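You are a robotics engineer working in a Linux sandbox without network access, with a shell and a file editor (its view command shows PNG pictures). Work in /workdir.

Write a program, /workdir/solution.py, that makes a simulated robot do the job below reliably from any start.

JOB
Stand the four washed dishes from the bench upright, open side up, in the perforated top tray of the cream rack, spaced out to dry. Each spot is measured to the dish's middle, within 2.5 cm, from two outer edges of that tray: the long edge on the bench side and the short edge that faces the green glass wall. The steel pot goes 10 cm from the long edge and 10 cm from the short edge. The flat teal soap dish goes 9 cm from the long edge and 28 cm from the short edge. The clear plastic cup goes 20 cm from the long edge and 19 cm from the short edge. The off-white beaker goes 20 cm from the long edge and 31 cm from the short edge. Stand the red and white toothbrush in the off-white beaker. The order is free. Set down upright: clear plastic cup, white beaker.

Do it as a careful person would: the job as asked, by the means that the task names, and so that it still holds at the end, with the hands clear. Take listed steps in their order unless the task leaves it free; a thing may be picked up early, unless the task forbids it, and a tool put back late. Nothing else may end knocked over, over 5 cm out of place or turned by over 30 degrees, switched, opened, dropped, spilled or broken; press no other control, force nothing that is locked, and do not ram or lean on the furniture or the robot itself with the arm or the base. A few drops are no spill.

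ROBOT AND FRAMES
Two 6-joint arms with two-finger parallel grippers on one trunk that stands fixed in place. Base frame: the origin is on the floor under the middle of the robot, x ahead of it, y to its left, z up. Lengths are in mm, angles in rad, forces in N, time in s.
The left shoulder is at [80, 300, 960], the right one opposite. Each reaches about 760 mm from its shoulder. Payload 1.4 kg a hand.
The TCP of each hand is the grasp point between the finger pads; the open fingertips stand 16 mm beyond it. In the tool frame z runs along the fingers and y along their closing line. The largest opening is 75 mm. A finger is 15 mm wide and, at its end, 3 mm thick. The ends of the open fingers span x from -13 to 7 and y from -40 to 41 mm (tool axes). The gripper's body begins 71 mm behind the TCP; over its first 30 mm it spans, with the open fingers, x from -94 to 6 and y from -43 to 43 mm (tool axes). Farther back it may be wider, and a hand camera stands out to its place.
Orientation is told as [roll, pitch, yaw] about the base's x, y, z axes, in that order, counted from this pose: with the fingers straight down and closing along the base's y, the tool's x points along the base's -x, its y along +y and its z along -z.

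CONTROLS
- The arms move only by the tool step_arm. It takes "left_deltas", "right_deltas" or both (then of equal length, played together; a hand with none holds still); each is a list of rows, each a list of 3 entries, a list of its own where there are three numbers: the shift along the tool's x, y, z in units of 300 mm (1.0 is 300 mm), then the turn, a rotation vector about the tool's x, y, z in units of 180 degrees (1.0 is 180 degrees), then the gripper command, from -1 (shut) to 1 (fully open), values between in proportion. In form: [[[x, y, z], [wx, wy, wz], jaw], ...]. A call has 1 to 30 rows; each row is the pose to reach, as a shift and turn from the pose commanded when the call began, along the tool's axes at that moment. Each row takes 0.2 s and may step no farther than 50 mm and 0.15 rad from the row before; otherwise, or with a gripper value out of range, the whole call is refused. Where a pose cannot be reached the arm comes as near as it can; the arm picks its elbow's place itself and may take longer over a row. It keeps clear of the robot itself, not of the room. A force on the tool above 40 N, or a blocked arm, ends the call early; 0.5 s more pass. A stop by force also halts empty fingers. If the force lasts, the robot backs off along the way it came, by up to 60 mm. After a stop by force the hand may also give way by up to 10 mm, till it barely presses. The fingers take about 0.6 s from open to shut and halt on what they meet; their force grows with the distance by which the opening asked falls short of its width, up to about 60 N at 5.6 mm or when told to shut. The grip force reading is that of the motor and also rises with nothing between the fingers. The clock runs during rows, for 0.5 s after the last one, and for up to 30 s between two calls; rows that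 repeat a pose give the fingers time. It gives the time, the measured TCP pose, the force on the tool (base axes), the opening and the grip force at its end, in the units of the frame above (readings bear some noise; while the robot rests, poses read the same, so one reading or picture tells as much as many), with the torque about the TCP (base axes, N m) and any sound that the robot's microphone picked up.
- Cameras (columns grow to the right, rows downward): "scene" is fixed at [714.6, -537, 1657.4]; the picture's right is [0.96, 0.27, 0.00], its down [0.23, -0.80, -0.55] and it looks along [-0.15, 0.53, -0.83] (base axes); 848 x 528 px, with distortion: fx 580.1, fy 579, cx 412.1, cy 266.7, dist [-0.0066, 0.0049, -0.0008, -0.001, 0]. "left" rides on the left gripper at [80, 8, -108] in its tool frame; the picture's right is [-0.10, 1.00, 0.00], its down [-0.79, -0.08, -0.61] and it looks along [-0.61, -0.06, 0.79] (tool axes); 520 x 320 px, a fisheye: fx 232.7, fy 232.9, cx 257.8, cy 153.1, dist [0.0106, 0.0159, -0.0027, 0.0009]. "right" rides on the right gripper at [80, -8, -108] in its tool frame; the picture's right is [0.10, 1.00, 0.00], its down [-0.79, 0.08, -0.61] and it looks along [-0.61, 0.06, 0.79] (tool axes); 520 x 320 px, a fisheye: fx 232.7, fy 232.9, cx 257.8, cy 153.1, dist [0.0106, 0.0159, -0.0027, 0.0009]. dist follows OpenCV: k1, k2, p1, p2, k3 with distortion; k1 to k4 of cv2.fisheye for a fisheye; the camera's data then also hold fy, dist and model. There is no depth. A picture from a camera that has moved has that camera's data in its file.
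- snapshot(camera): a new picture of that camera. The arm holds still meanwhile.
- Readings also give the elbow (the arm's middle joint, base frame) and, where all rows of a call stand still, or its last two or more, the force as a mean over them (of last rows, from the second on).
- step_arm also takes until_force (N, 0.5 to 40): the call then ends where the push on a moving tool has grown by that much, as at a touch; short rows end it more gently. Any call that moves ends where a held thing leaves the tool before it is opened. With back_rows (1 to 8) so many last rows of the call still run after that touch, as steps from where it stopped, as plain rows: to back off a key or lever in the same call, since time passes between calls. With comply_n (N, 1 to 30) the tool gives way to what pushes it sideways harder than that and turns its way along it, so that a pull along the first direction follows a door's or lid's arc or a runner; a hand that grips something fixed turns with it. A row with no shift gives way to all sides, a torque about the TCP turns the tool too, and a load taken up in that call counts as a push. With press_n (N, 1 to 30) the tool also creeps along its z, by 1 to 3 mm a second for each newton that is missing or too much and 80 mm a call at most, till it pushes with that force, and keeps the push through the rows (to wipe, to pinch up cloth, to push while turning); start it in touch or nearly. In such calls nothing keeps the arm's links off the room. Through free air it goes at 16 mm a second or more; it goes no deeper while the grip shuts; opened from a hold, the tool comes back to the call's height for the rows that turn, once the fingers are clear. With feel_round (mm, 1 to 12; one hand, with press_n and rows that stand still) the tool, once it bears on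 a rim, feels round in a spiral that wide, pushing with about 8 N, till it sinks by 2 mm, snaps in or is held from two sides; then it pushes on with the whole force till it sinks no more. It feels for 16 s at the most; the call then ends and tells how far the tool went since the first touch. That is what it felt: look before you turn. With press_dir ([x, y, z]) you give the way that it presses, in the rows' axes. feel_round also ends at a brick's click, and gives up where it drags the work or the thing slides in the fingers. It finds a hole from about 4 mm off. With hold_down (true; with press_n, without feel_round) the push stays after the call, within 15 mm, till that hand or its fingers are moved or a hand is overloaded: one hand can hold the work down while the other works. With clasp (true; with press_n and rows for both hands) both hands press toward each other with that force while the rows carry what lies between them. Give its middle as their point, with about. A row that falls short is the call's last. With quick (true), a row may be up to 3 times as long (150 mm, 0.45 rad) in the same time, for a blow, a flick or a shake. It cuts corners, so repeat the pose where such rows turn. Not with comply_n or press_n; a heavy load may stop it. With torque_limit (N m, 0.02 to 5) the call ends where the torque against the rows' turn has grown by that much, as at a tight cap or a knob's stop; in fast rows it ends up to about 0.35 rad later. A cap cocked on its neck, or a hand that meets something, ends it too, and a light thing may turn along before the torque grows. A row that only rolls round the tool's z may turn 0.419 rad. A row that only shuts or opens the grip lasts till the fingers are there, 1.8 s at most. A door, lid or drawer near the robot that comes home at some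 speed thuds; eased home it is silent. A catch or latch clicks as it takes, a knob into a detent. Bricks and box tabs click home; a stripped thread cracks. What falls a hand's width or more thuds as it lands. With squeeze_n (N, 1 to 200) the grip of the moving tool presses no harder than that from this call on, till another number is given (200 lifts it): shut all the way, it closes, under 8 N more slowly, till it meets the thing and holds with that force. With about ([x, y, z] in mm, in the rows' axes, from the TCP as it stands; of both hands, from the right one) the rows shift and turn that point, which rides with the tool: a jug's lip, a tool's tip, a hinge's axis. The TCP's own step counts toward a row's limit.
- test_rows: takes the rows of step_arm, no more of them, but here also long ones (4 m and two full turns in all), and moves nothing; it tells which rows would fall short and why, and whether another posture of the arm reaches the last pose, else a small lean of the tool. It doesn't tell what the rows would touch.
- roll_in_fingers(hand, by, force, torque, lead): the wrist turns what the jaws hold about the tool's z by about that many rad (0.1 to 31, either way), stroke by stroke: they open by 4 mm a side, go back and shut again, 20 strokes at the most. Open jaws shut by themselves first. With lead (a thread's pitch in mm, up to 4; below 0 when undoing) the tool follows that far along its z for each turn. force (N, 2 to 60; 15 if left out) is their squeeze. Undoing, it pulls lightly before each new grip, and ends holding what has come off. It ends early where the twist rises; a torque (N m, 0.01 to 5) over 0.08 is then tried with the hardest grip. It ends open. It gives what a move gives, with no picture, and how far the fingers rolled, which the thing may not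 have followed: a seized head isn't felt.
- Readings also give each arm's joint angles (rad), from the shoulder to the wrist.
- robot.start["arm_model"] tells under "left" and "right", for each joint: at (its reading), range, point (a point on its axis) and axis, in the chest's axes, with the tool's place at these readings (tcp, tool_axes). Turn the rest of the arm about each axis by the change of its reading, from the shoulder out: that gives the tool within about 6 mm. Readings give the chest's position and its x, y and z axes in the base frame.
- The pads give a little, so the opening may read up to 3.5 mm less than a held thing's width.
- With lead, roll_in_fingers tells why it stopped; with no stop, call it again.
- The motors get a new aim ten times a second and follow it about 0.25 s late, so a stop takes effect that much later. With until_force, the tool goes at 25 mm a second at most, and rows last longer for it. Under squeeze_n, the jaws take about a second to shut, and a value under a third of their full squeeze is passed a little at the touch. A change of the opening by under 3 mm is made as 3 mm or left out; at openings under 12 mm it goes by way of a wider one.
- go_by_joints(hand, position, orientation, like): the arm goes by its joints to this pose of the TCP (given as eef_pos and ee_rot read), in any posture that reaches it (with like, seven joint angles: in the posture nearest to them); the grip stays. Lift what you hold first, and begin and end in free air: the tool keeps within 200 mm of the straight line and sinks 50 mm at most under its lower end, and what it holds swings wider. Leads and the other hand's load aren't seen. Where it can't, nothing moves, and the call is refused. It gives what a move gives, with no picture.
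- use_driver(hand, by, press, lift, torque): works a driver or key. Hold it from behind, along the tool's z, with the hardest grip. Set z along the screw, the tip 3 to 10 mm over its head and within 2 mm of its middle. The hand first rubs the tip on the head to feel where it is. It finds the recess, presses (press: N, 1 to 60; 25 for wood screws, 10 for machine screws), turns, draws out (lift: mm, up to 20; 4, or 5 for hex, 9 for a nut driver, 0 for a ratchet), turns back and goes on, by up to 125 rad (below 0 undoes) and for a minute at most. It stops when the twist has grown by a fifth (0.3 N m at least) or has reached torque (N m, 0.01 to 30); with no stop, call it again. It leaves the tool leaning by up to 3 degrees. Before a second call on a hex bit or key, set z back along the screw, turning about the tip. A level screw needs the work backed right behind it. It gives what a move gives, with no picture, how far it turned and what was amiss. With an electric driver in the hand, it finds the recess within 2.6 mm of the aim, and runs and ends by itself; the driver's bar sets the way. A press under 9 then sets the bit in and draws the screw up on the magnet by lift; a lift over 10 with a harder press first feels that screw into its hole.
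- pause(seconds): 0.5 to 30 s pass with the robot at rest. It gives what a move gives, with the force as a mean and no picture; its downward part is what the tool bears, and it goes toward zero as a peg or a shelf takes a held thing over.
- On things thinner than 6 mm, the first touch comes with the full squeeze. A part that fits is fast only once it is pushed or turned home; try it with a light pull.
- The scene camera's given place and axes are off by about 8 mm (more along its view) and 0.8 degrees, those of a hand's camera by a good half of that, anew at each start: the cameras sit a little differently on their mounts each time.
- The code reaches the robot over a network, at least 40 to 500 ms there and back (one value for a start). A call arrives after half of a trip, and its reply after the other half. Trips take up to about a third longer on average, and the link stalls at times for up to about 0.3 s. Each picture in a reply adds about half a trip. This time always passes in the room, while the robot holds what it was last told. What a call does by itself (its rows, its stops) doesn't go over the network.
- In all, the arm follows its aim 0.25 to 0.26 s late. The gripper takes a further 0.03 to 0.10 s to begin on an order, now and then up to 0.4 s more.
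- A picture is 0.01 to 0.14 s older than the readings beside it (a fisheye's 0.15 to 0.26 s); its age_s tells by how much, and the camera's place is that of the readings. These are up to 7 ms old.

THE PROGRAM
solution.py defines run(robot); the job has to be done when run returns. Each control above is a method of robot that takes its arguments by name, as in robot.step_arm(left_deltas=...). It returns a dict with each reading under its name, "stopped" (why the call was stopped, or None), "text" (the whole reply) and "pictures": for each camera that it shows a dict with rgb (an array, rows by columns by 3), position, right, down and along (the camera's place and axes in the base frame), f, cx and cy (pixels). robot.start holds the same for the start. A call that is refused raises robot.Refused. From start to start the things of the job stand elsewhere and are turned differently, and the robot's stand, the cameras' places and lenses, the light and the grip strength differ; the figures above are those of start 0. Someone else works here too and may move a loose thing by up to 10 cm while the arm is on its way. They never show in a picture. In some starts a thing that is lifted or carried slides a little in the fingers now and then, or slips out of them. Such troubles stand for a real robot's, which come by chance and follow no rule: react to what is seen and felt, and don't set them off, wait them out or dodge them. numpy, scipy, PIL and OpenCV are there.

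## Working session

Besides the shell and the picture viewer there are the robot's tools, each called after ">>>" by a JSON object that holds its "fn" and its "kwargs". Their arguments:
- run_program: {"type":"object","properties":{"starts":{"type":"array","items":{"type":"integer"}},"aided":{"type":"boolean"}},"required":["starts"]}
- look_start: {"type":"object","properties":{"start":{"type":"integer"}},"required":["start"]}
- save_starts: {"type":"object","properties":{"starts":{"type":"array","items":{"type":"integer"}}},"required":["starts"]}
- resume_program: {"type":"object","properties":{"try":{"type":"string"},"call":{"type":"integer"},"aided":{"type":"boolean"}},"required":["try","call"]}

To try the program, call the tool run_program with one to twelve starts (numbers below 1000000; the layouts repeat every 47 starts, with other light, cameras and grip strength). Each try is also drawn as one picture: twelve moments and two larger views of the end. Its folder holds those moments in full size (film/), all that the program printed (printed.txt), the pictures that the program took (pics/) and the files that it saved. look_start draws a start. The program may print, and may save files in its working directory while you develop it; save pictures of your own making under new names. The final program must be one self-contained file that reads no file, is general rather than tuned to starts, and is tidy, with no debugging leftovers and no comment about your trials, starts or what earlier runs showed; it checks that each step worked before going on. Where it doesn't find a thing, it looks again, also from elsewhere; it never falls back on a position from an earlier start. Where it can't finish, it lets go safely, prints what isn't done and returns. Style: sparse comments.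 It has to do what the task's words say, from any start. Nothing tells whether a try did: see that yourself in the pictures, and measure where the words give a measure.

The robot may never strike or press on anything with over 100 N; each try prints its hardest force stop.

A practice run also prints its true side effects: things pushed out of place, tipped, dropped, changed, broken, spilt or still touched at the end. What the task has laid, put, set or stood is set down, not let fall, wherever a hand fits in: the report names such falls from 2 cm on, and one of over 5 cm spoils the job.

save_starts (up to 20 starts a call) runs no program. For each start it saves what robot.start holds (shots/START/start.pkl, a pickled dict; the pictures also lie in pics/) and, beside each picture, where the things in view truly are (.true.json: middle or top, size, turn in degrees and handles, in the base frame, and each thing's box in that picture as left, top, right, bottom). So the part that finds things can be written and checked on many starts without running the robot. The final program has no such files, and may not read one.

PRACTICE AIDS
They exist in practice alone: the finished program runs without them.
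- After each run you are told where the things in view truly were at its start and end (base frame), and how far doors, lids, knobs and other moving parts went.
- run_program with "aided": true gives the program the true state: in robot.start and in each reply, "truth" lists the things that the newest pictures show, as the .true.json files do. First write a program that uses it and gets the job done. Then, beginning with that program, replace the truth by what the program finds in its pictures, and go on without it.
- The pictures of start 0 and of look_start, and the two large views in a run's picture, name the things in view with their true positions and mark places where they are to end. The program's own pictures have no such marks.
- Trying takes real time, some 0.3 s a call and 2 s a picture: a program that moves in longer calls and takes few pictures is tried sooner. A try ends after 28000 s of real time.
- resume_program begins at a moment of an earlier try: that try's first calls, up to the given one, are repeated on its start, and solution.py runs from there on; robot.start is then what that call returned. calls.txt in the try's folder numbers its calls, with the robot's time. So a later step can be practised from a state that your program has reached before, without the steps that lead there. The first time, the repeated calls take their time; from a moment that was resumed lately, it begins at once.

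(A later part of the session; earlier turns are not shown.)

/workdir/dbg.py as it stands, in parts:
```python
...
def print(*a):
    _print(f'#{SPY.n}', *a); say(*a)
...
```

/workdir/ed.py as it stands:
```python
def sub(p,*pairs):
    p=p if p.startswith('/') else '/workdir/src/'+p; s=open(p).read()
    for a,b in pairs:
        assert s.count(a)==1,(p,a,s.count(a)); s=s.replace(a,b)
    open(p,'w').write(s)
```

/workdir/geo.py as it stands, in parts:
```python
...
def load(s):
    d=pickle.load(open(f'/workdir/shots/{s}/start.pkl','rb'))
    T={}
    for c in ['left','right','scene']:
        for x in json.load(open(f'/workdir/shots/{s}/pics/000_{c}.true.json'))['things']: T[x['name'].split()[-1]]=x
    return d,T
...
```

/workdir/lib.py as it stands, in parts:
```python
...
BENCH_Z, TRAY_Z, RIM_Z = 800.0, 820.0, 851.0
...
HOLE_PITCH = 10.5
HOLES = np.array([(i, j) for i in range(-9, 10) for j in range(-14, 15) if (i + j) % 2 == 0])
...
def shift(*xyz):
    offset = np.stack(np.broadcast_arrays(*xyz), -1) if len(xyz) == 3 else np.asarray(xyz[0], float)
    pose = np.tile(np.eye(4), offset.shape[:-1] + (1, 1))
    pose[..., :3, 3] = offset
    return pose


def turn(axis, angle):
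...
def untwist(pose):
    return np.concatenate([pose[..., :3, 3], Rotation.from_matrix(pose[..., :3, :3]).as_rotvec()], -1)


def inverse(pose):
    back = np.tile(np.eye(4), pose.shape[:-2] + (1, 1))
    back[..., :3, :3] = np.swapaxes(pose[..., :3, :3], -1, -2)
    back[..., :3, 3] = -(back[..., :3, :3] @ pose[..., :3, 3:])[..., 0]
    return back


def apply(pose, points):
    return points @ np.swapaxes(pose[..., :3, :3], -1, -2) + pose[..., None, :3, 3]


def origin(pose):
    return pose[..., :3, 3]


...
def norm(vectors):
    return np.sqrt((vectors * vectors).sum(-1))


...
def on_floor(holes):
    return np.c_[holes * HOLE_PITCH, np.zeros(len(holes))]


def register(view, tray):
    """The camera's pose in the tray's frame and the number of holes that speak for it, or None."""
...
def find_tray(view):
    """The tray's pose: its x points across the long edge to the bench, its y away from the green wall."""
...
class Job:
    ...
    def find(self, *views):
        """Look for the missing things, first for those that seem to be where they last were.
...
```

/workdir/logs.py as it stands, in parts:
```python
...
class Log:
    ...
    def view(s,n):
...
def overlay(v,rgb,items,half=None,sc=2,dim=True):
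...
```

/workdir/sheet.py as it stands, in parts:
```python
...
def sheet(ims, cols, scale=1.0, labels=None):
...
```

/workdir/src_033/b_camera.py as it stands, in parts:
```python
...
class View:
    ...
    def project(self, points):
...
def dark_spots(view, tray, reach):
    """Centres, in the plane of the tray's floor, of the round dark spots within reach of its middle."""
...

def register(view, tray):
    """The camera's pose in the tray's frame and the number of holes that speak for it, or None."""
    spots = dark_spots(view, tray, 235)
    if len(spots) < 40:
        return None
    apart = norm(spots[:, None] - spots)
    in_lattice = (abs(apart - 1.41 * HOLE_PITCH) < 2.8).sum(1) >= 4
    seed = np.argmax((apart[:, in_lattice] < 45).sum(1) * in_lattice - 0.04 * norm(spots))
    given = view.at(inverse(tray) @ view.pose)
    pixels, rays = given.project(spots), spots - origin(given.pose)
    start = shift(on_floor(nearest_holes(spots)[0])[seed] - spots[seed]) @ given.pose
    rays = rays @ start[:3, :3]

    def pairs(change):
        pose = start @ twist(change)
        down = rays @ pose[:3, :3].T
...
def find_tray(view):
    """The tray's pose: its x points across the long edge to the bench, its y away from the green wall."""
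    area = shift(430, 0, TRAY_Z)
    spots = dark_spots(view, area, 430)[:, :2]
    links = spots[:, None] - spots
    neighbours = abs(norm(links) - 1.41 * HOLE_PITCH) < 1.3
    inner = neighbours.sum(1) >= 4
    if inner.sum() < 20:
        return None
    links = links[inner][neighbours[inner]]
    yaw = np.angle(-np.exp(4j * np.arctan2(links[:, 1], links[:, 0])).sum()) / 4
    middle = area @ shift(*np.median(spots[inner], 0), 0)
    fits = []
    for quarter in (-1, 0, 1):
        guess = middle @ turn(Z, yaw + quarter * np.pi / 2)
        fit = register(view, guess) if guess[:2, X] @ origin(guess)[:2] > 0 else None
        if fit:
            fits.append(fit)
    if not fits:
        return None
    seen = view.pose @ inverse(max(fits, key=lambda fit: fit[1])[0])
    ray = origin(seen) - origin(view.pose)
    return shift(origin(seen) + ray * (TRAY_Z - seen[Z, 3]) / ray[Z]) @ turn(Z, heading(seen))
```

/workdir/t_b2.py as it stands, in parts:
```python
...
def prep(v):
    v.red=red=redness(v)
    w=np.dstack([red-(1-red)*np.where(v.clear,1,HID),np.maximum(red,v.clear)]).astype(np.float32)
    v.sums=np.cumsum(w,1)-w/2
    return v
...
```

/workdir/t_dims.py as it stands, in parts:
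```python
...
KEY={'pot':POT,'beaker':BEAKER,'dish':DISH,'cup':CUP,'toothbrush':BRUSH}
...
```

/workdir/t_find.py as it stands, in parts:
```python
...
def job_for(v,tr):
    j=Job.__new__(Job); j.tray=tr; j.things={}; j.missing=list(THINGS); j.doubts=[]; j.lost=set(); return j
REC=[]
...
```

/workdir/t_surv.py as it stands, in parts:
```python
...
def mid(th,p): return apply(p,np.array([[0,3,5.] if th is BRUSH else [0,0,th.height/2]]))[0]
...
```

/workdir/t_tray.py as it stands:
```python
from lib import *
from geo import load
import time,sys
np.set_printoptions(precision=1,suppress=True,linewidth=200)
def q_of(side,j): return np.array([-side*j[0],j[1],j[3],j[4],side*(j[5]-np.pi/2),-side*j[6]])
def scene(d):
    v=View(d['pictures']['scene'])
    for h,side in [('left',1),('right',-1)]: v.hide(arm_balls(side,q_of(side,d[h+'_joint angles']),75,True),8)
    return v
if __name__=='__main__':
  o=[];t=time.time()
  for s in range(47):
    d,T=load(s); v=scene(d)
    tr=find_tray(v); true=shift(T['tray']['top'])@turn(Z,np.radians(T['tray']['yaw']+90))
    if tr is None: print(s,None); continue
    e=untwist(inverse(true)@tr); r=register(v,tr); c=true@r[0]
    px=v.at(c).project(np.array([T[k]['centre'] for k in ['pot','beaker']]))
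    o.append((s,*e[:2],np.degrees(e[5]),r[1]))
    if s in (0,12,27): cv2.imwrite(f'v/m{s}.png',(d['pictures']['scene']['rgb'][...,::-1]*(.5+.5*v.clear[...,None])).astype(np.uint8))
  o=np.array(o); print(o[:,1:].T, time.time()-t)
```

>>> {"fn": "save_starts", "kwargs": {"starts": [7019,7020,7021,7022,7023,7024,7025,7026,7027,7028,7029,7030,7031,7032,7033,7034,7035,7036,7037,7038]}}

```text
shots/7019: start.pkl, pics/000_scene.true.json, pics/000_right.true.json, pics/000_left.true.json
shots/7020: start.pkl, pics/000_scene.true.json, pics/000_right.true.json, pics/000_left.true.json
shots/7021: start.pkl, pics/000_scene.true.json, pics/000_right.true.json, pics/000_left.true.json
shots/7022: start.pkl, pics/000_scene.true.json, pics/000_right.true.json, pics/000_left.true.json
shots/7023: start.pkl, pics/000_scene.true.json, pics/000_right.true.json, pics/000_left.true.json
shots/7024: start.pkl, pics/000_scene.true.json, pics/000_right.true.json, pics/000_left.true.json
shots/7025: start.pkl, pics/000_scene.true.json, pics/000_right.true.json, pics/000_left.true.json
shots/7026: start.pkl, pics/000_scene.true.json, pics/000_right.true.json, pics/000_left.true.json
shots/7027: start.pkl, pics/000_scene.true.json, pics/000_right.true.json, pics/000_left.true.json
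shots/7028: start.pkl, pics/000_scene.true.json, pics/000_right.true.json, pics/000_left.true.json
shots/7029: start.pkl, pics/000_scene.true.json, pics/000_right.true.json, pics/000_left.true.json
shots/7030: start.pkl, pics/000_scene.true.json, pics/000_right.true.json, pics/000_left.true.json
shots/7031: start.pkl, pics/000_scene.true.json, pics/000_right.true.json, pics/000_left.true.json
shots/7032: start.pkl, pics/000_scene.true.json, pics/000_right.true.json, pics/000_left.true.json
shots/7033: start.pkl, pics/000_scene.true.json, pics/000_right.true.json, pics/000_left.true.json
shots/7034: start.pkl, pics/000_scene.true.json, pics/000_right.true.json, pics/000_left.true.json
shots/7035: start.pkl, pics/000_scene.true.json, pics/000_right.true.json, pics/000_left.true.json
shots/7036: start.pkl, pics/000_scene.true.json, pics/000_right.true.json, pics/000_left.true.json
shots/7037: start.pkl, pics/000_scene.true.json, pics/000_right.true.json, pics/000_left.true.json
shots/7038: start.pkl, pics/000_scene.true.json, pics/000_right.true.json, pics/000_left.true.json
```

>>> {"fn": "save_starts", "kwargs": {"starts": [7039,7040,7041,7042,7043,7044,7045,7046,7047,7048,7049,7050,7051,7052,7053,7054,7055,7056,7057,7058]}}

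```text
shots/7039: start.pkl, pics/000_scene.true.json, pics/000_right.true.json, pics/000_left.true.json
shots/7040: start.pkl, pics/000_scene.true.json, pics/000_right.true.json, pics/000_left.true.json
shots/7041: start.pkl, pics/000_scene.true.json, pics/000_right.true.json, pics/000_left.true.json
shots/7042: start.pkl, pics/000_scene.true.json, pics/000_right.true.json, pics/000_left.true.json
shots/7043: start.pkl, pics/000_scene.true.json, pics/000_right.true.json, pics/000_left.true.json
shots/7044: start.pkl, pics/000_scene.true.json, pics/000_right.true.json, pics/000_left.true.json
shots/7045: start.pkl, pics/000_scene.true.json, pics/000_right.true.json, pics/000_left.true.json
shots/7046: start.pkl, pics/000_scene.true.json, pics/000_right.true.json, pics/000_left.true.json
shots/7047: start.pkl, pics/000_scene.true.json, pics/000_right.true.json, pics/000_left.true.json
shots/7048: start.pkl, pics/000_scene.true.json, pics/000_right.true.json, pics/000_left.true.json
shots/7049: start.pkl, pics/000_scene.true.json, pics/000_right.true.json, pics/000_left.true.json
shots/7050: start.pkl, pics/000_scene.true.json, pics/000_right.true.json, pics/000_left.true.json
shots/7051: start.pkl, pics/000_scene.true.json, pics/000_right.true.json, pics/000_left.true.json
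shots/7052: start.pkl, pics/000_scene.true.json, pics/000_right.true.json, pics/000_left.true.json
shots/7053: start.pkl, pics/000_scene.true.json, pics/000_right.true.json, pics/000_left.true.json
shots/7054: start.pkl, pics/000_scene.true.json, pics/000_right.true.json, pics/000_left.true.json
shots/7055: start.pkl, pics/000_scene.true.json, pics/000_right.true.json, pics/000_left.true.json
shots/7056: start.pkl, pics/000_scene.true.json, pics/000_right.true.json, pics/000_left.true.json
shots/7057: start.pkl, pics/000_scene.true.json, pics/000_right.true.json, pics/000_left.true.json
shots/7058: start.pkl, pics/000_scene.true.json, pics/000_right.true.json, pics/000_left.true.json
```

>>> {"fn": "save_starts", "kwargs": {"starts": [7059,7060,7061,7062,7063,7064,7065,7066,7067,7068,7069,7070,7071,7072,7073,7074,7075,7076,7077,7078]}}

```text
shots/7059: start.pkl, pics/000_scene.true.json, pics/000_right.true.json, pics/000_left.true.json
shots/7060: start.pkl, pics/000_scene.true.json, pics/000_right.true.json, pics/000_left.true.json
shots/7061: start.pkl, pics/000_scene.true.json, pics/000_right.true.json, pics/000_left.true.json
shots/7062: start.pkl, pics/000_scene.true.json, pics/000_right.true.json, pics/000_left.true.json
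shots/7063: start.pkl, pics/000_scene.true.json, pics/000_right.true.json, pics/000_left.true.json
shots/7064: start.pkl, pics/000_scene.true.json, pics/000_right.true.json, pics/000_left.true.json
shots/7065: start.pkl, pics/000_scene.true.json, pics/000_right.true.json, pics/000_left.true.json
shots/7066: start.pkl, pics/000_scene.true.json, pics/000_right.true.json, pics/000_left.true.json
shots/7067: start.pkl, pics/000_scene.true.json, pics/000_right.true.json, pics/000_left.true.json
shots/7068: start.pkl, pics/000_scene.true.json, pics/000_right.true.json, pics/000_left.true.json
shots/7069: start.pkl, pics/000_scene.true.json, pics/000_right.true.json, pics/000_left.true.json
shots/7070: start.pkl, pics/000_scene.true.json, pics/000_right.true.json, pics/000_left.true.json
shots/7071: start.pkl, pics/000_scene.true.json, pics/000_right.true.json, pics/000_left.true.json
shots/7072: start.pkl, pics/000_scene.true.json, pics/000_right.true.json, pics/000_left.true.json
shots/7073: start.pkl, pics/000_scene.true.json, pics/000_right.true.json, pics/000_left.true.json
shots/7074: start.pkl, pics/000_scene.true.json, pics/000_right.true.json, pics/000_left.true.json
shots/7075: start.pkl, pics/000_scene.true.json, pics/000_right.true.json, pics/000_left.true.json
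shots/7076: start.pkl, pics/000_scene.true.json, pics/000_right.true.json, pics/000_left.true.json
shots/7077: start.pkl, pics/000_scene.true.json, pics/000_right.true.json, pics/000_left.true.json
shots/7078: start.pkl, pics/000_scene.true.json, pics/000_right.true.json, pics/000_left.true.json
```

>>> {"fn": "save_starts", "kwargs": {"starts": [7079,7080,7081,7082,7083,7084,7085,7086,7087,7088,7089,7090,7091,7092,7093,7094,7095,7096,7097,7098]}}

```text
shots/7079: start.pkl, pics/000_scene.true.json, pics/000_right.true.json, pics/000_left.true.json
shots/7080: start.pkl, pics/000_scene.true.json, pics/000_right.true.json, pics/000_left.true.json
shots/7081: start.pkl, pics/000_scene.true.json, pics/000_right.true.json, pics/000_left.true.json
shots/7082: start.pkl, pics/000_scene.true.json, pics/000_right.true.json, pics/000_left.true.json
shots/7083: start.pkl, pics/000_scene.true.json, pics/000_right.true.json, pics/000_left.true.json
shots/7084: start.pkl, pics/000_scene.true.json, pics/000_right.true.json, pics/000_left.true.json
shots/7085: start.pkl, pics/000_scene.true.json, pics/000_right.true.json, pics/000_left.true.json
shots/7086: start.pkl, pics/000_scene.true.json, pics/000_right.true.json, pics/000_left.true.json
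shots/7087: start.pkl, pics/000_scene.true.json, pics/000_right.true.json, pics/000_left.true.json
shots/7088: start.pkl, pics/000_scene.true.json, pics/000_right.true.json, pics/000_left.true.json
shots/7089: start.pkl, pics/000_scene.true.json, pics/000_right.true.json, pics/000_left.true.json
shots/7090: start.pkl, pics/000_scene.true.json, pics/000_right.true.json, pics/000_left.true.json
shots/7091: start.pkl, pics/000_scene.true.json, pics/000_right.true.json, pics/000_left.true.json
shots/7092: start.pkl, pics/000_scene.true.json, pics/000_right.true.json, pics/000_left.true.json
shots/7093: start.pkl, pics/000_scene.true.json, pics/000_right.true.json, pics/000_left.true.json
shots/7094: start.pkl, pics/000_scene.true.json, pics/000_right.true.json, pics/000_left.true.json
shots/7095: start.pkl, pics/000_scene.true.json, pics/000_right.true.json, pics/000_left.true.json
shots/7096: start.pkl, pics/000_scene.true.json, pics/000_right.true.json, pics/000_left.true.json
shots/7097: start.pkl, pics/000_scene.true.json, pics/000_right.true.json, pics/000_left.true.json
shots/7098: start.pkl, pics/000_scene.true.json, pics/000_right.true.json, pics/000_left.true.json
```

>>> {"fn": "save_starts", "kwargs": {"starts": [7099,7100,7101,7102,7103,7104,7105,7106,7107,7108,7109,7110,7111,7112,7113,7114,7115,7116,7117,7118]}}

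```text
shots/7099: start.pkl, pics/000_scene.true.json, pics/000_right.true.json, pics/000_left.true.json
shots/7100: start.pkl, pics/000_scene.true.json, pics/000_right.true.json, pics/000_left.true.json
shots/7101: start.pkl, pics/000_scene.true.json, pics/000_right.true.json, pics/000_left.true.json
shots/7102: start.pkl, pics/000_scene.true.json, pics/000_right.true.json, pics/000_left.true.json
shots/7103: start.pkl, pics/000_scene.true.json, pics/000_right.true.json, pics/000_left.true.json
shots/7104: start.pkl, pics/000_scene.true.json, pics/000_right.true.json, pics/000_left.true.json
shots/7105: start.pkl, pics/000_scene.true.json, pics/000_right.true.json, pics/000_left.true.json
shots/7106: start.pkl, pics/000_scene.true.json, pics/000_right.true.json, pics/000_left.true.json
shots/7107: start.pkl, pics/000_scene.true.json, pics/000_right.true.json, pics/000_left.true.json
shots/7108: start.pkl, pics/000_scene.true.json, pics/000_right.true.json, pics/000_left.true.json
shots/7109: start.pkl, pics/000_scene.true.json, pics/000_right.true.json, pics/000_left.true.json
shots/7110: start.pkl, pics/000_scene.true.json, pics/000_right.true.json, pics/000_left.true.json
shots/7111: start.pkl, pics/000_scene.true.json, pics/000_right.true.json, pics/000_left.true.json
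shots/7112: start.pkl, pics/000_scene.true.json, pics/000_right.true.json, pics/000_left.true.json
shots/7113: start.pkl, pics/000_scene.true.json, pics/000_right.true.json, pics/000_left.true.json
shots/7114: start.pkl, pics/000_scene.true.json, pics/000_right.true.json, pics/000_left.true.json
shots/7115: start.pkl, pics/000_scene.true.json, pics/000_right.true.json, pics/000_left.true.json
shots/7116: start.pkl, pics/000_scene.true.json, pics/000_right.true.json, pics/000_left.true.json
shots/7117: start.pkl, pics/000_scene.true.json, pics/000_right.true.json, pics/000_left.true.json
shots/7118: start.pkl, pics/000_scene.true.json, pics/000_right.true.json, pics/000_left.true.json
```

>>> {"fn": "save_starts", "kwargs": {"starts": [7119,7120,7121,7122,7123,7124,7125,7126,7127,7128,7129,7130,7131,7132,7133,7134,7135,7136,7137,7138]}}

```text
shots/7119: start.pkl, pics/000_scene.true.json, pics/000_right.true.json, pics/000_left.true.json
shots/7120: start.pkl, pics/000_scene.true.json, pics/000_right.true.json, pics/000_left.true.json
shots/7121: start.pkl, pics/000_scene.true.json, pics/000_right.true.json, pics/000_left.true.json
shots/7122: start.pkl, pics/000_scene.true.json, pics/000_right.true.json, pics/000_left.true.json
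shots/7123: start.pkl, pics/000_scene.true.json, pics/000_right.true.json, pics/000_left.true.json
shots/7124: start.pkl, pics/000_scene.true.json, pics/000_right.true.json, pics/000_left.true.json
shots/7125: start.pkl, pics/000_scene.true.json, pics/000_right.true.json, pics/000_left.true.json
shots/7126: start.pkl, pics/000_scene.true.json, pics/000_right.true.json, pics/000_left.true.json
shots/7127: start.pkl, pics/000_scene.true.json, pics/000_right.true.json, pics/000_left.true.json
shots/7128: start.pkl, pics/000_scene.true.json, pics/000_right.true.json, pics/000_left.true.json
shots/7129: start.pkl, pics/000_scene.true.json, pics/000_right.true.json, pics/000_left.true.json
shots/7130: start.pkl, pics/000_scene.true.json, pics/000_right.true.json, pics/000_left.true.json
shots/7131: start.pkl, pics/000_scene.true.json, pics/000_right.true.json, pics/000_left.true.json
shots/7132: start.pkl, pics/000_scene.true.json, pics/000_right.true.json, pics/000_left.true.json
shots/7133: start.pkl, pics/000_scene.true.json, pics/000_right.true.json, pics/000_left.true.json
shots/7134: start.pkl, pics/000_scene.true.json, pics/000_right.true.json, pics/000_left.true.json
shots/7135: start.pkl, pics/000_scene.true.json, pics/000_right.true.json, pics/000_left.true.json
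shots/7136: start.pkl, pics/000_scene.true.json, pics/000_right.true.json, pics/000_left.true.json
shots/7137: start.pkl, pics/000_scene.true.json, pics/000_right.true.json, pics/000_left.true.json
shots/7138: start.pkl, pics/000_scene.true.json, pics/000_right.true.json, pics/000_left.true.json
```

>>> {"fn": "save_starts", "kwargs": {"starts": [7139,7140,7141,7142,7143,7144,7145,7146,7147,7148,7149,7150,7151,7152,7153,7154,7155,7156,7157,7158]}}

```text
shots/7139: start.pkl, pics/000_scene.true.json, pics/000_right.true.json, pics/000_left.true.json
shots/7140: start.pkl, pics/000_scene.true.json, pics/000_right.true.json, pics/000_left.true.json
shots/7141: start.pkl, pics/000_scene.true.json, pics/000_right.true.json, pics/000_left.true.json
shots/7142: start.pkl, pics/000_scene.true.json, pics/000_right.true.json, pics/000_left.true.json
shots/7143: start.pkl, pics/000_scene.true.json, pics/000_right.true.json, pics/000_left.true.json
shots/7144: start.pkl, pics/000_scene.true.json, pics/000_right.true.json, pics/000_left.true.json
shots/7145: start.pkl, pics/000_scene.true.json, pics/000_right.true.json, pics/000_left.true.json
shots/7146: start.pkl, pics/000_scene.true.json, pics/000_right.true.json, pics/000_left.true.json
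shots/7147: start.pkl, pics/000_scene.true.json, pics/000_right.true.json, pics/000_left.true.json
shots/7148: start.pkl, pics/000_scene.true.json, pics/000_right.true.json, pics/000_left.true.json
shots/7149: start.pkl, pics/000_scene.true.json, pics/000_right.true.json, pics/000_left.true.json
shots/7150: start.pkl, pics/000_scene.true.json, pics/000_right.true.json, pics/000_left.true.json
shots/7151: start.pkl, pics/000_scene.true.json, pics/000_right.true.json, pics/000_left.true.json
shots/7152: start.pkl, pics/000_scene.true.json, pics/000_right.true.json, pics/000_left.true.json
shots/7153: start.pkl, pics/000_scene.true.json, pics/000_right.true.json, pics/000_left.true.json
shots/7154: start.pkl, pics/000_scene.true.json, pics/000_right.true.json, pics/000_left.true.json
shots/7155: start.pkl, pics/000_scene.true.json, pics/000_right.true.json, pics/000_left.true.json
shots/7156: start.pkl, pics/000_scene.true.json, pics/000_right.true.json, pics/000_left.true.json
shots/7157: start.pkl, pics/000_scene.true.json, pics/000_right.true.json, pics/000_left.true.json
shots/7158: start.pkl, pics/000_scene.true.json, pics/000_right.true.json, pics/000_left.true.json
```

>>> {"fn": "save_starts", "kwargs": {"starts": [7159,7160,7161,7162,7163,7164,7165,7166,7167,7168,7169,7170,7171,7172,7173,7174,7175,7176,7177,7178]}}

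```text
shots/7159: start.pkl, pics/000_scene.true.json, pics/000_right.true.json, pics/000_left.true.json
shots/7160: start.pkl, pics/000_scene.true.json, pics/000_right.true.json, pics/000_left.true.json
shots/7161: start.pkl, pics/000_scene.true.json, pics/000_right.true.json, pics/000_left.true.json
shots/7162: start.pkl, pics/000_scene.true.json, pics/000_right.true.json, pics/000_left.true.json
shots/7163: start.pkl, pics/000_scene.true.json, pics/000_right.true.json, pics/000_left.true.json
shots/7164: start.pkl, pics/000_scene.true.json, pics/000_right.true.json, pics/000_left.true.json
shots/7165: start.pkl, pics/000_scene.true.json, pics/000_right.true.json, pics/000_left.true.json
shots/7166: start.pkl, pics/000_scene.true.json, pics/000_right.true.json, pics/000_left.true.json
shots/7167: start.pkl, pics/000_scene.true.json, pics/000_right.true.json, pics/000_left.true.json
shots/7168: start.pkl, pics/000_scene.true.json, pics/000_right.true.json, pics/000_left.true.json
shots/7169: start.pkl, pics/000_scene.true.json, pics/000_right.true.json, pics/000_left.true.json
shots/7170: start.pkl, pics/000_scene.true.json, pics/000_right.true.json, pics/000_left.true.json
shots/7171: start.pkl, pics/000_scene.true.json, pics/000_right.true.json, pics/000_left.true.json
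shots/7172: start.pkl, pics/000_scene.true.json, pics/000_right.true.json, pics/000_left.true.json
shots/7173: start.pkl, pics/000_scene.true.json, pics/000_right.true.json, pics/000_left.true.json
shots/7174: start.pkl, pics/000_scene.true.json, pics/000_right.true.json, pics/000_left.true.json
shots/7175: start.pkl, pics/000_scene.true.json, pics/000_right.true.json, pics/000_left.true.json
shots/7176: start.pkl, pics/000_scene.true.json, pics/000_right.true.json, pics/000_left.true.json
shots/7177: start.pkl, pics/000_scene.true.json, pics/000_right.true.json, pics/000_left.true.json
shots/7178: start.pkl, pics/000_scene.true.json, pics/000_right.true.json, pics/000_left.true.json
```

>>> {"fn": "save_starts", "kwargs": {"starts": [7179,7180,7181,7182,7183,7184,7185,7186,7187,7188,7189,7190,7191,7192,7193,7194,7195,7196,7197,7198]}}

```text
shots/7179: start.pkl, pics/000_scene.true.json, pics/000_right.true.json, pics/000_left.true.json
shots/7180: start.pkl, pics/000_scene.true.json, pics/000_right.true.json, pics/000_left.true.json
shots/7181: start.pkl, pics/000_scene.true.json, pics/000_right.true.json, pics/000_left.true.json
shots/7182: start.pkl, pics/000_scene.true.json, pics/000_right.true.json, pics/000_left.true.json
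shots/7183: start.pkl, pics/000_scene.true.json, pics/000_right.true.json, pics/000_left.true.json
shots/7184: start.pkl, pics/000_scene.true.json, pics/000_right.true.json, pics/000_left.true.json
shots/7185: start.pkl, pics/000_scene.true.json, pics/000_right.true.json, pics/000_left.true.json
shots/7186: start.pkl, pics/000_scene.true.json, pics/000_right.true.json, pics/000_left.true.json
shots/7187: start.pkl, pics/000_scene.true.json, pics/000_right.true.json, pics/000_left.true.json
shots/7188: start.pkl, pics/000_scene.true.json, pics/000_right.true.json, pics/000_left.true.json
shots/7189: start.pkl, pics/000_scene.true.json, pics/000_right.true.json, pics/000_left.true.json
shots/7190: start.pkl, pics/000_scene.true.json, pics/000_right.true.json, pics/000_left.true.json
shots/7191: start.pkl, pics/000_scene.true.json, pics/000_right.true.json, pics/000_left.true.json
shots/7192: start.pkl, pics/000_scene.true.json, pics/000_right.true.json, pics/000_left.true.json
shots/7193: start.pkl, pics/000_scene.true.json, pics/000_right.true.json, pics/000_left.true.json
shots/7194: start.pkl, pics/000_scene.true.json, pics/000_right.true.json, pics/000_left.true.json
shots/7195: start.pkl, pics/000_scene.true.json, pics/000_right.true.json, pics/000_left.true.json
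shots/7196: start.pkl, pics/000_scene.true.json, pics/000_right.true.json, pics/000_left.true.json
shots/7197: start.pkl, pics/000_scene.true.json, pics/000_right.true.json, pics/000_left.true.json
shots/7198: start.pkl, pics/000_scene.true.json, pics/000_right.true.json, pics/000_left.true.json
```

```bash
cd /workdir; ls shots | wc -l; cat > t_tray3.py <<'E'
from t_tray import *
import os, multiprocessing as mp
cv2.setNumThreads(1)
ALL=sorted(int(x) for x in os.listdir('shots') if x.isdigit())
def true_tray(T): return shift(T['tray']['top'])@turn(Z,np.radians(T['tray']['yaw']+90))
def one(s):
    d,T=load(s); v=scene(d); true=true_tray(T); tr=find_tray(v)
    r0=register(v,true)
    if tr is None: return s,None,r0 and r0[1],None
    e=untwist(inverse(true)@tr); r=register(v,tr)
    dev=None if not (r and r0) else norm(origin(r[0])-origin(r0[0]))
    return s,(norm(e[:2]),np.degrees(e[5])),r and r[1],dev
if __name__=='__main__':
    t=time.time()
    with mp.Pool(2) as p: R=p.map(one,ALL)
    print(len(R),time.time()-t)
    print('none',[(s,v and round(v)) for s,e,v,_ in R if e is None])
    ok=[r for r in R if r[1]]
    print('worst',[(s,round(e[0]),round(e[1],1)) for s,e,v,_ in sorted(ok,key=lambda r:-r[1][0])[:8]], 'median',np.median([r[1][0] for r in ok]))
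    print('yaw',[(s,round(e[1],1)) for s,e,v,_ in sorted(ok,key=lambda r:-abs(r[1][1]))[:4]])
    print('votes',[(s,v and round(v)) for s,e,v,_ in sorted(ok,key=lambda r:r[2] or 0)[:12]])
    print('dev',[(s,d and round(d)) for s,e,v,d in sorted(ok,key=lambda r:-(r[3] if r[3] is not None else 999))[:8]])
E
OMP_NUM_THREADS=1 OPENBLAS_NUM_THREADS=1 timeout 560 python3 t_tray3.py
```

```text
267
267 60.822551250457764
none [(6099, 188), (7037, 275), (7084, None), (7180, 102)]
worst [(7025, 42, np.float64(0.3)), (7101, 41, np.float64(-0.5)), (7060, 35, np.float64(0.0)), (58, 35, np.float64(-0.1)), (7145, 34, np.float64(-0.1)), (25, 34, np.float64(-1.1)), (56, 33, np.float64(0.1)), (7005, 32, np.float64(-0.1))] median 13.81569582826061
yaw [(7120, np.float64(-1.4)), (7100, np.float64(1.4)), (7187, np.float64(1.3)), (7076, np.float64(1.2))]
votes [(7094, 139), (7077, 149), (7019, 162), (49, 171), (58, 173), (7137, 179), (7175, 183), (7058, 186), (7013, 187), (0, 194), (12, 197), (7014, 198)]
dev [(7093, 3), (7094, 2), (7015, 2), (7078, 2), (2, 2), (7035, 2), (7126, 2), (7098, 2)]
```

```bash
cd /workdir && python3 - <<'E'
from ed import sub
sub('b_camera.py',
('''def register(view, tray):''','''def lattice_links(spots, tolerance):
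    """Which pairs of spots are neighbouring holes. The lower shelf's holes look closer together and are left out."""
    excess = norm(spots[:, None] - spots) - 1.41 * HOLE_PITCH
    links = abs(excess) < tolerance
    return links & ((links.sum(1) >= 4) & ((excess < -tolerance - 1).sum(1) < 3))[:, None]


def register(view, tray):'''),
('''    in_lattice = (abs(apart - 1.41 * HOLE_PITCH) < 2.8).sum(1) >= 4
''','''    in_lattice = lattice_links(spots, 2.8 if view.fisheye else 1.6).any(1)
'''),
('''    links = spots[:, None] - spots
    neighbours = abs(norm(links) - 1.41 * HOLE_PITCH) < 1.3
    inner = neighbours.sum(1) >= 4
    if inner.sum() < 20:
        return None
    links = links[inner][neighbours[inner]]
''','''    neighbours = lattice_links(spots, 1.3)
    inner = neighbours.any(1)
    if inner.sum() < 20:
        return None
    links = (spots[:, None] - spots)[neighbours]
'''))
E
python3 build.py; OMP_NUM_THREADS=1 OPENBLAS_NUM_THREADS=1 timeout 560 python3 t_tray3.py; cat sheet.py; python3 - <<'E'
from t_tray import *
from sheet import sheet
ims=[]
for s in (7037,7084,7180,7094):
    d,T=load(s); v=scene(d); sp=dark_spots(v,shift(430,0,TRAY_Z),430)
    im=(d['pictures']['scene']['rgb'][...,::-1]*(.5+.5*v.clear[...,None])).astype(np.uint8).copy()
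    for u in v.project(sp+[430,0,TRAY_Z]): cv2.circle(im,tuple(u.round().astype(int).tolist()),1,(0,0,255),-1)
    ims.append(im); print(s,origin(v.pose),v.focal)
cv2.imwrite('v/a.png',np.vstack([np.hstack(ims[:2]),np.hstack(ims[2:])]))
E
```

```text
267 64.15119242668152
none []
worst [(7025, 48, np.float64(0.3)), (7101, 41, np.float64(-0.5)), (7060, 35, np.float64(0.0)), (58, 35, np.float64(-0.1)), (7145, 34, np.float64(-0.1)), (25, 34, np.float64(-1.1)), (56, 33, np.float64(0.1)), (7005, 32, np.float64(-0.1))] median 13.783997073800899
yaw [(7120, np.float64(-1.4)), (7100, np.float64(1.4)), (7187, np.float64(1.4)), (7076, np.float64(1.2))]
votes [(7180, 104), (7094, 139), (7077, 149), (7019, 162), (49, 172), (58, 173), (7137, 176), (7175, 179), (7058, 186), (6099, 187), (7013, 187), (7192, 192)]
dev [(7015, 3), (7137, 3), (7094, 2), (7035, 2), (7093, 2), (2, 2), (7049, 2), (7076, 2)]
import sys, cv2, numpy as np
def sheet(ims, cols, scale=1.0, labels=None):
    out=[]
    for i,im in enumerate(ims):
        im=cv2.resize(im,None,fx=scale,fy=scale,interpolation=cv2.INTER_AREA if scale<1 else cv2.INTER_CUBIC)
        if labels is not None: cv2.putText(im,str(labels[i]),(5,18),0,0.6,(0,0,255),2)
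        out.append(im)
    h=max(o.shape[0] for o in out); w=max(o.shape[1] for o in out)
    rows=(len(out)+cols-1)//cols
    S=np.zeros((rows*h,cols*w,3),np.uint8)
    for i,o in enumerate(out):
        S[i//cols*h:i//cols*h+o.shape[0], i%cols*w:i%cols*w+o.shape[1]]=o
    return S
if __name__=='__main__':
    out=sys.argv[1]; cols=int(sys.argv[2]); sc=float(sys.argv[3])
    fs=sys.argv[4:]
    cv2.imwrite(out,sheet([cv2.imread(f) for f in fs],cols,sc,[f.split('/')[-3][-8:]+'/'+f.split('/')[-1][:-4] if f.count('/')>1 else f for f in fs]))
7037 [1076.3  105.3 1649.5] [605.2 604.1]
7084 [ 260.6  480.1 1677.6] [456.4 455.5]
7180 [  62.9  870.1 1448.9] [663.8 662.6]
7094 [ 312.9 -515.2 1635. ] [717.1 715.8]
```

View /workdir/v/a.png

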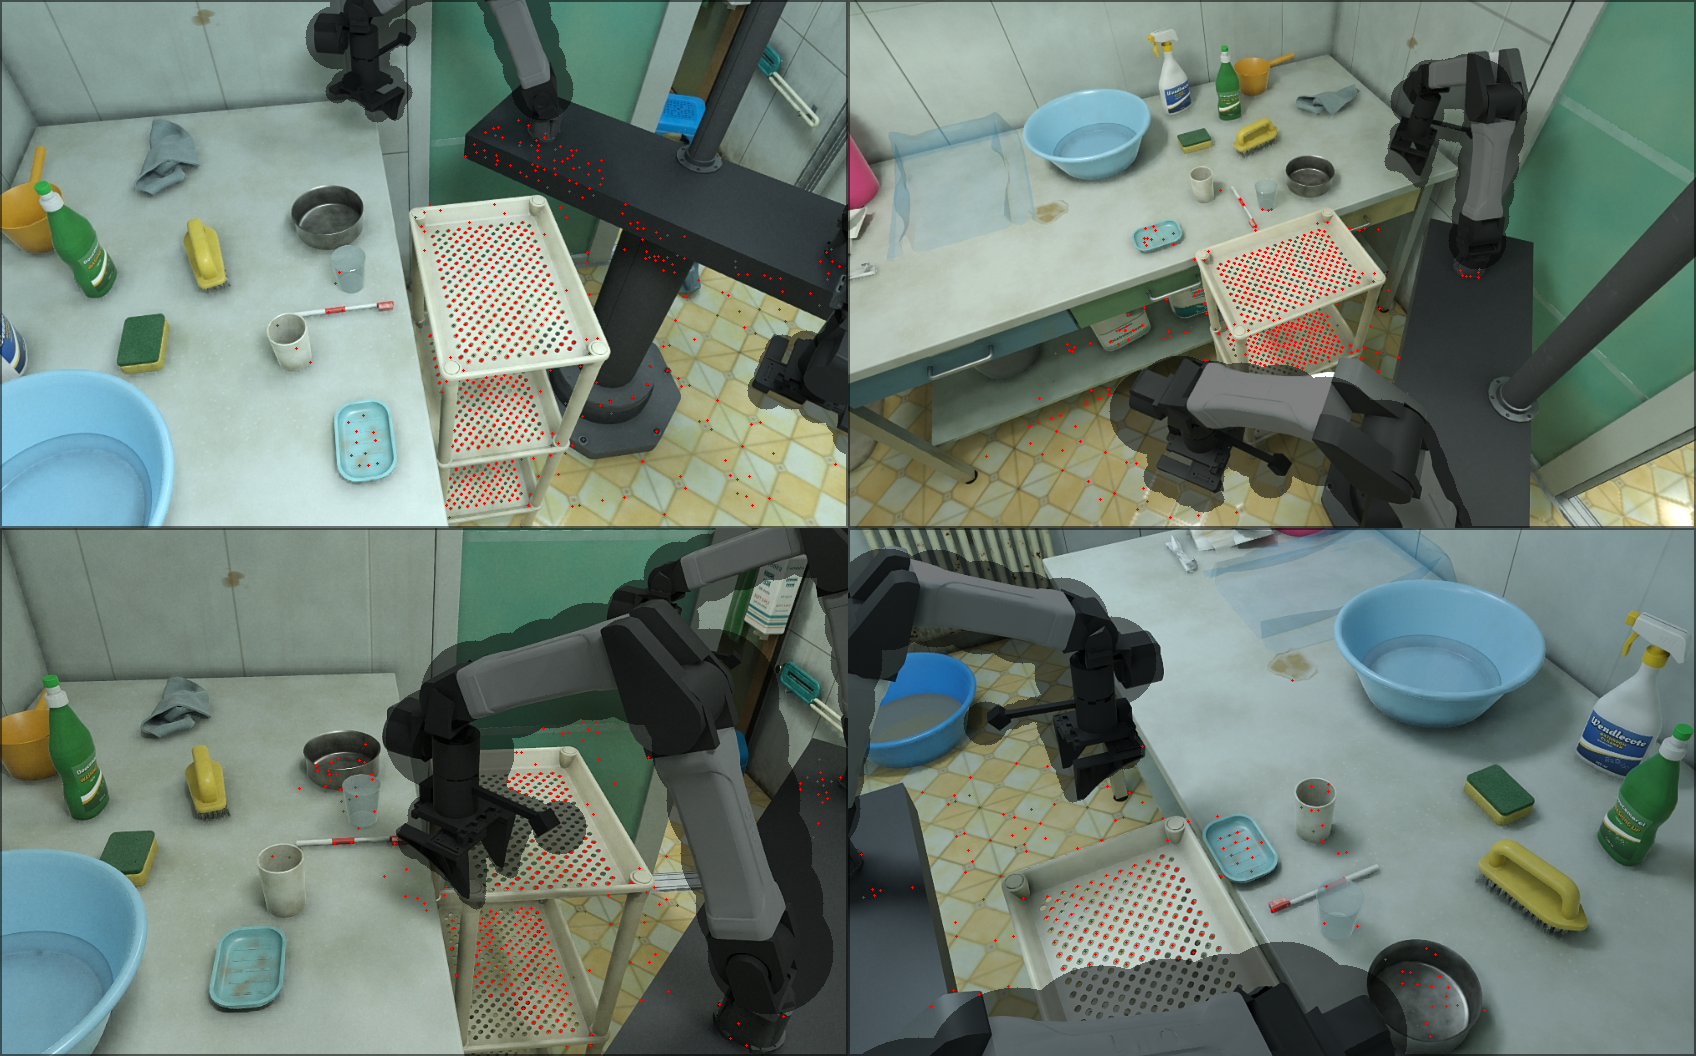

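```bash
cd /workdir && export OMP_NUM_THREADS=1 OPENBLAS_NUM_THREADS=1; (timeout 3000 python3 t_find.py 'range(7000,7100)' > /tmp/f1.txt 2>&1 &) ; timeout 3000 python3 t_find.py '[6099]+list(range(7100,7199))' > /tmp/f2.txt 2>&1; sleep 20; cat /tmp/f1.txt /tmp/f2.txt
```

```text
hidden & false 7001 dish 0.42 0 0.27
beaker far 100 median -0.18 -0.27(7089) -0.24(7047) -0.24(7078) -0.24(7033) -0.24(7053)
beaker lead 100 median 0.29 0.14(7046) 0.15(7006) 0.16(7081) 0.19(7034) 0.19(7007)
beaker true 100 median 0.49 0.35(7006) 0.36(7091) 0.38(7028) 0.38(7007) 0.39(7056)
cup far 100 median -0.13 -0.31(7013) -0.26(7040) -0.26(7045) -0.24(7019) -0.24(7077)
cup lead 100 median 0.32 0.11(7052) 0.11(7013) 0.12(7045) 0.13(7096) 0.15(7039)
cup true 100 median 0.49 0.35(7052) 0.37(7096) 0.37(7095) 0.37(7039) 0.37(7045)
dish far 100 median 0.00 0.00(7000) 0.00(7001) 0.00(7002) 0.00(7003) 0.00(7004)
dish lead 97 median 0.25 0.10(7099) 0.10(7039) 0.11(7013) 0.11(7045) 0.11(7042)
dish true 97 median 0.54 0.35(7039) 0.37(7082) 0.37(7086) 0.41(7064) 0.44(7095)
pot far 100 median 0.00 -0.16(7059) -0.16(7043) -0.16(7098) -0.15(7028) -0.15(7021)
pot lead 97 median 0.29 0.13(7040) 0.16(7068) 0.18(7014) 0.20(7093) 0.23(7022)
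pot true 97 median 0.51 0.42(7065) 0.44(7039) 0.45(7062) 0.45(7095) 0.45(7026)
toothbrush far 100 median 0.00 -0.35(7098) -0.32(7074) -0.31(7054) -0.31(7097) -0.31(7022)
toothbrush lead 100 median 0.18 -0.24(7066) -0.24(7007) -0.23(7036) 0.04(7048) 0.06(7011)
toothbrush true 100 median 0.50 0.00(7007) 0.00(7036) 0.00(7066) 0.35(7048) 0.35(7071)
244.57395243644714
hidden & false 7173 pot 0.79 0 0.47
beaker far 100 median -0.19 -0.30(7194) -0.26(7174) -0.26(7135) -0.25(7160) -0.25(7159)
beaker lead 100 median 0.30 -0.57(7173) 0.12(7180) 0.12(6099) 0.16(7100) 0.17(7101)
beaker true 100 median 0.52 0.00(7173) 0.30(6099) 0.34(7180) 0.36(7100) 0.36(7169)
cup far 100 median -0.14 -0.28(7197) -0.27(7155) -0.27(7110) -0.26(7108) -0.26(7160)
cup lead 100 median 0.30 -0.42(7173) 0.03(7155) 0.11(7108) 0.13(7129) 0.14(7105)
cup true 100 median 0.49 0.00(7173) 0.30(7155) 0.35(7139) 0.36(7105) 0.37(7174)
dish far 100 median 0.00 0.00(6099) 0.00(7100) 0.00(7101) 0.00(7102) 0.00(7103)
dish lead 96 median 0.26 -0.55(7173) -0.00(7189) 0.06(7183) 0.10(7148) 0.11(7182)
dish true 96 median 0.53 0.00(7173) 0.30(7189) 0.38(7176) 0.39(7129) 0.39(7133)
pot far 100 median 0.00 -0.15(6099) -0.14(7188) -0.14(7191) -0.14(7126) -0.13(7197)
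pot lead 97 median 0.28 0.13(7124) 0.14(7132) 0.17(7157) 0.18(7112) 0.19(7126)
pot true 97 median 0.51 0.44(7180) 0.45(7141) 0.46(7109) 0.47(7166) 0.47(7165)
toothbrush far 100 median 0.00 -0.33(7167) -0.32(7105) -0.31(7182) -0.31(7192) -0.31(7124)
toothbrush lead 99 median 0.20 -0.46(7173) -0.22(7151) 0.00(7189) 0.01(7152) 0.03(7176)
toothbrush true 99 median 0.51 0.00(7151) 0.00(7173) 0.32(7101) 0.33(7189) 0.34(7176)
244.04367232322693
```

```bash
cd /workdir && cat > t_s.py <<'E'
from t_find import *
from logs import overlay
from sheet import sheet
ims=[];L=eval(sys.argv[1])
for s in L:
    (s,v,tr,T),=prep([s]); d,_=load(s); v.changed=0; j=job_for(v,tr); REC.clear(); j.find(v)
    im=overlay(v,d['pictures']['scene']['rgb'],[(th,p) for th,p in j.things.items()],sc=1)
    for u in v.project(apply(tr,on_floor(HOLES))): cv2.circle(im,tuple(u.round().astype(int).tolist()),0,(0,0,255),-1)
    ims.append(im); print(s,[th.name for th in j.missing],origin(v.pose),{k:round(norm(mid(th,j.things[th])-T[k]['centre'])) for k,th in KEY.items() if th in j.things})
cv2.imwrite('v/a.png',sheet(ims,2,labels=L))
E
python3 t_s.py '[7173,7007,7151,7189]'
```

```text
7173 [] [ 325.11 -405.21 1685.63] {'pot': 22, 'beaker': 22, 'dish': 20, 'cup': 20, 'toothbrush': 23}
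7007 ['toothbrush'] [ 904.97  610.13 1451.69] {'pot': 1, 'beaker': 1, 'dish': 1, 'cup': 1}
7151 ['toothbrush'] [ 982.16  505.17 1485.6 ] {'pot': 2, 'beaker': 1, 'dish': 1, 'cup': 0}
7189 [] [ 526.06 -578.6  1543.01] {'pot': 2, 'beaker': 2, 'dish': 23, 'cup': 1, 'toothbrush': 4}
```

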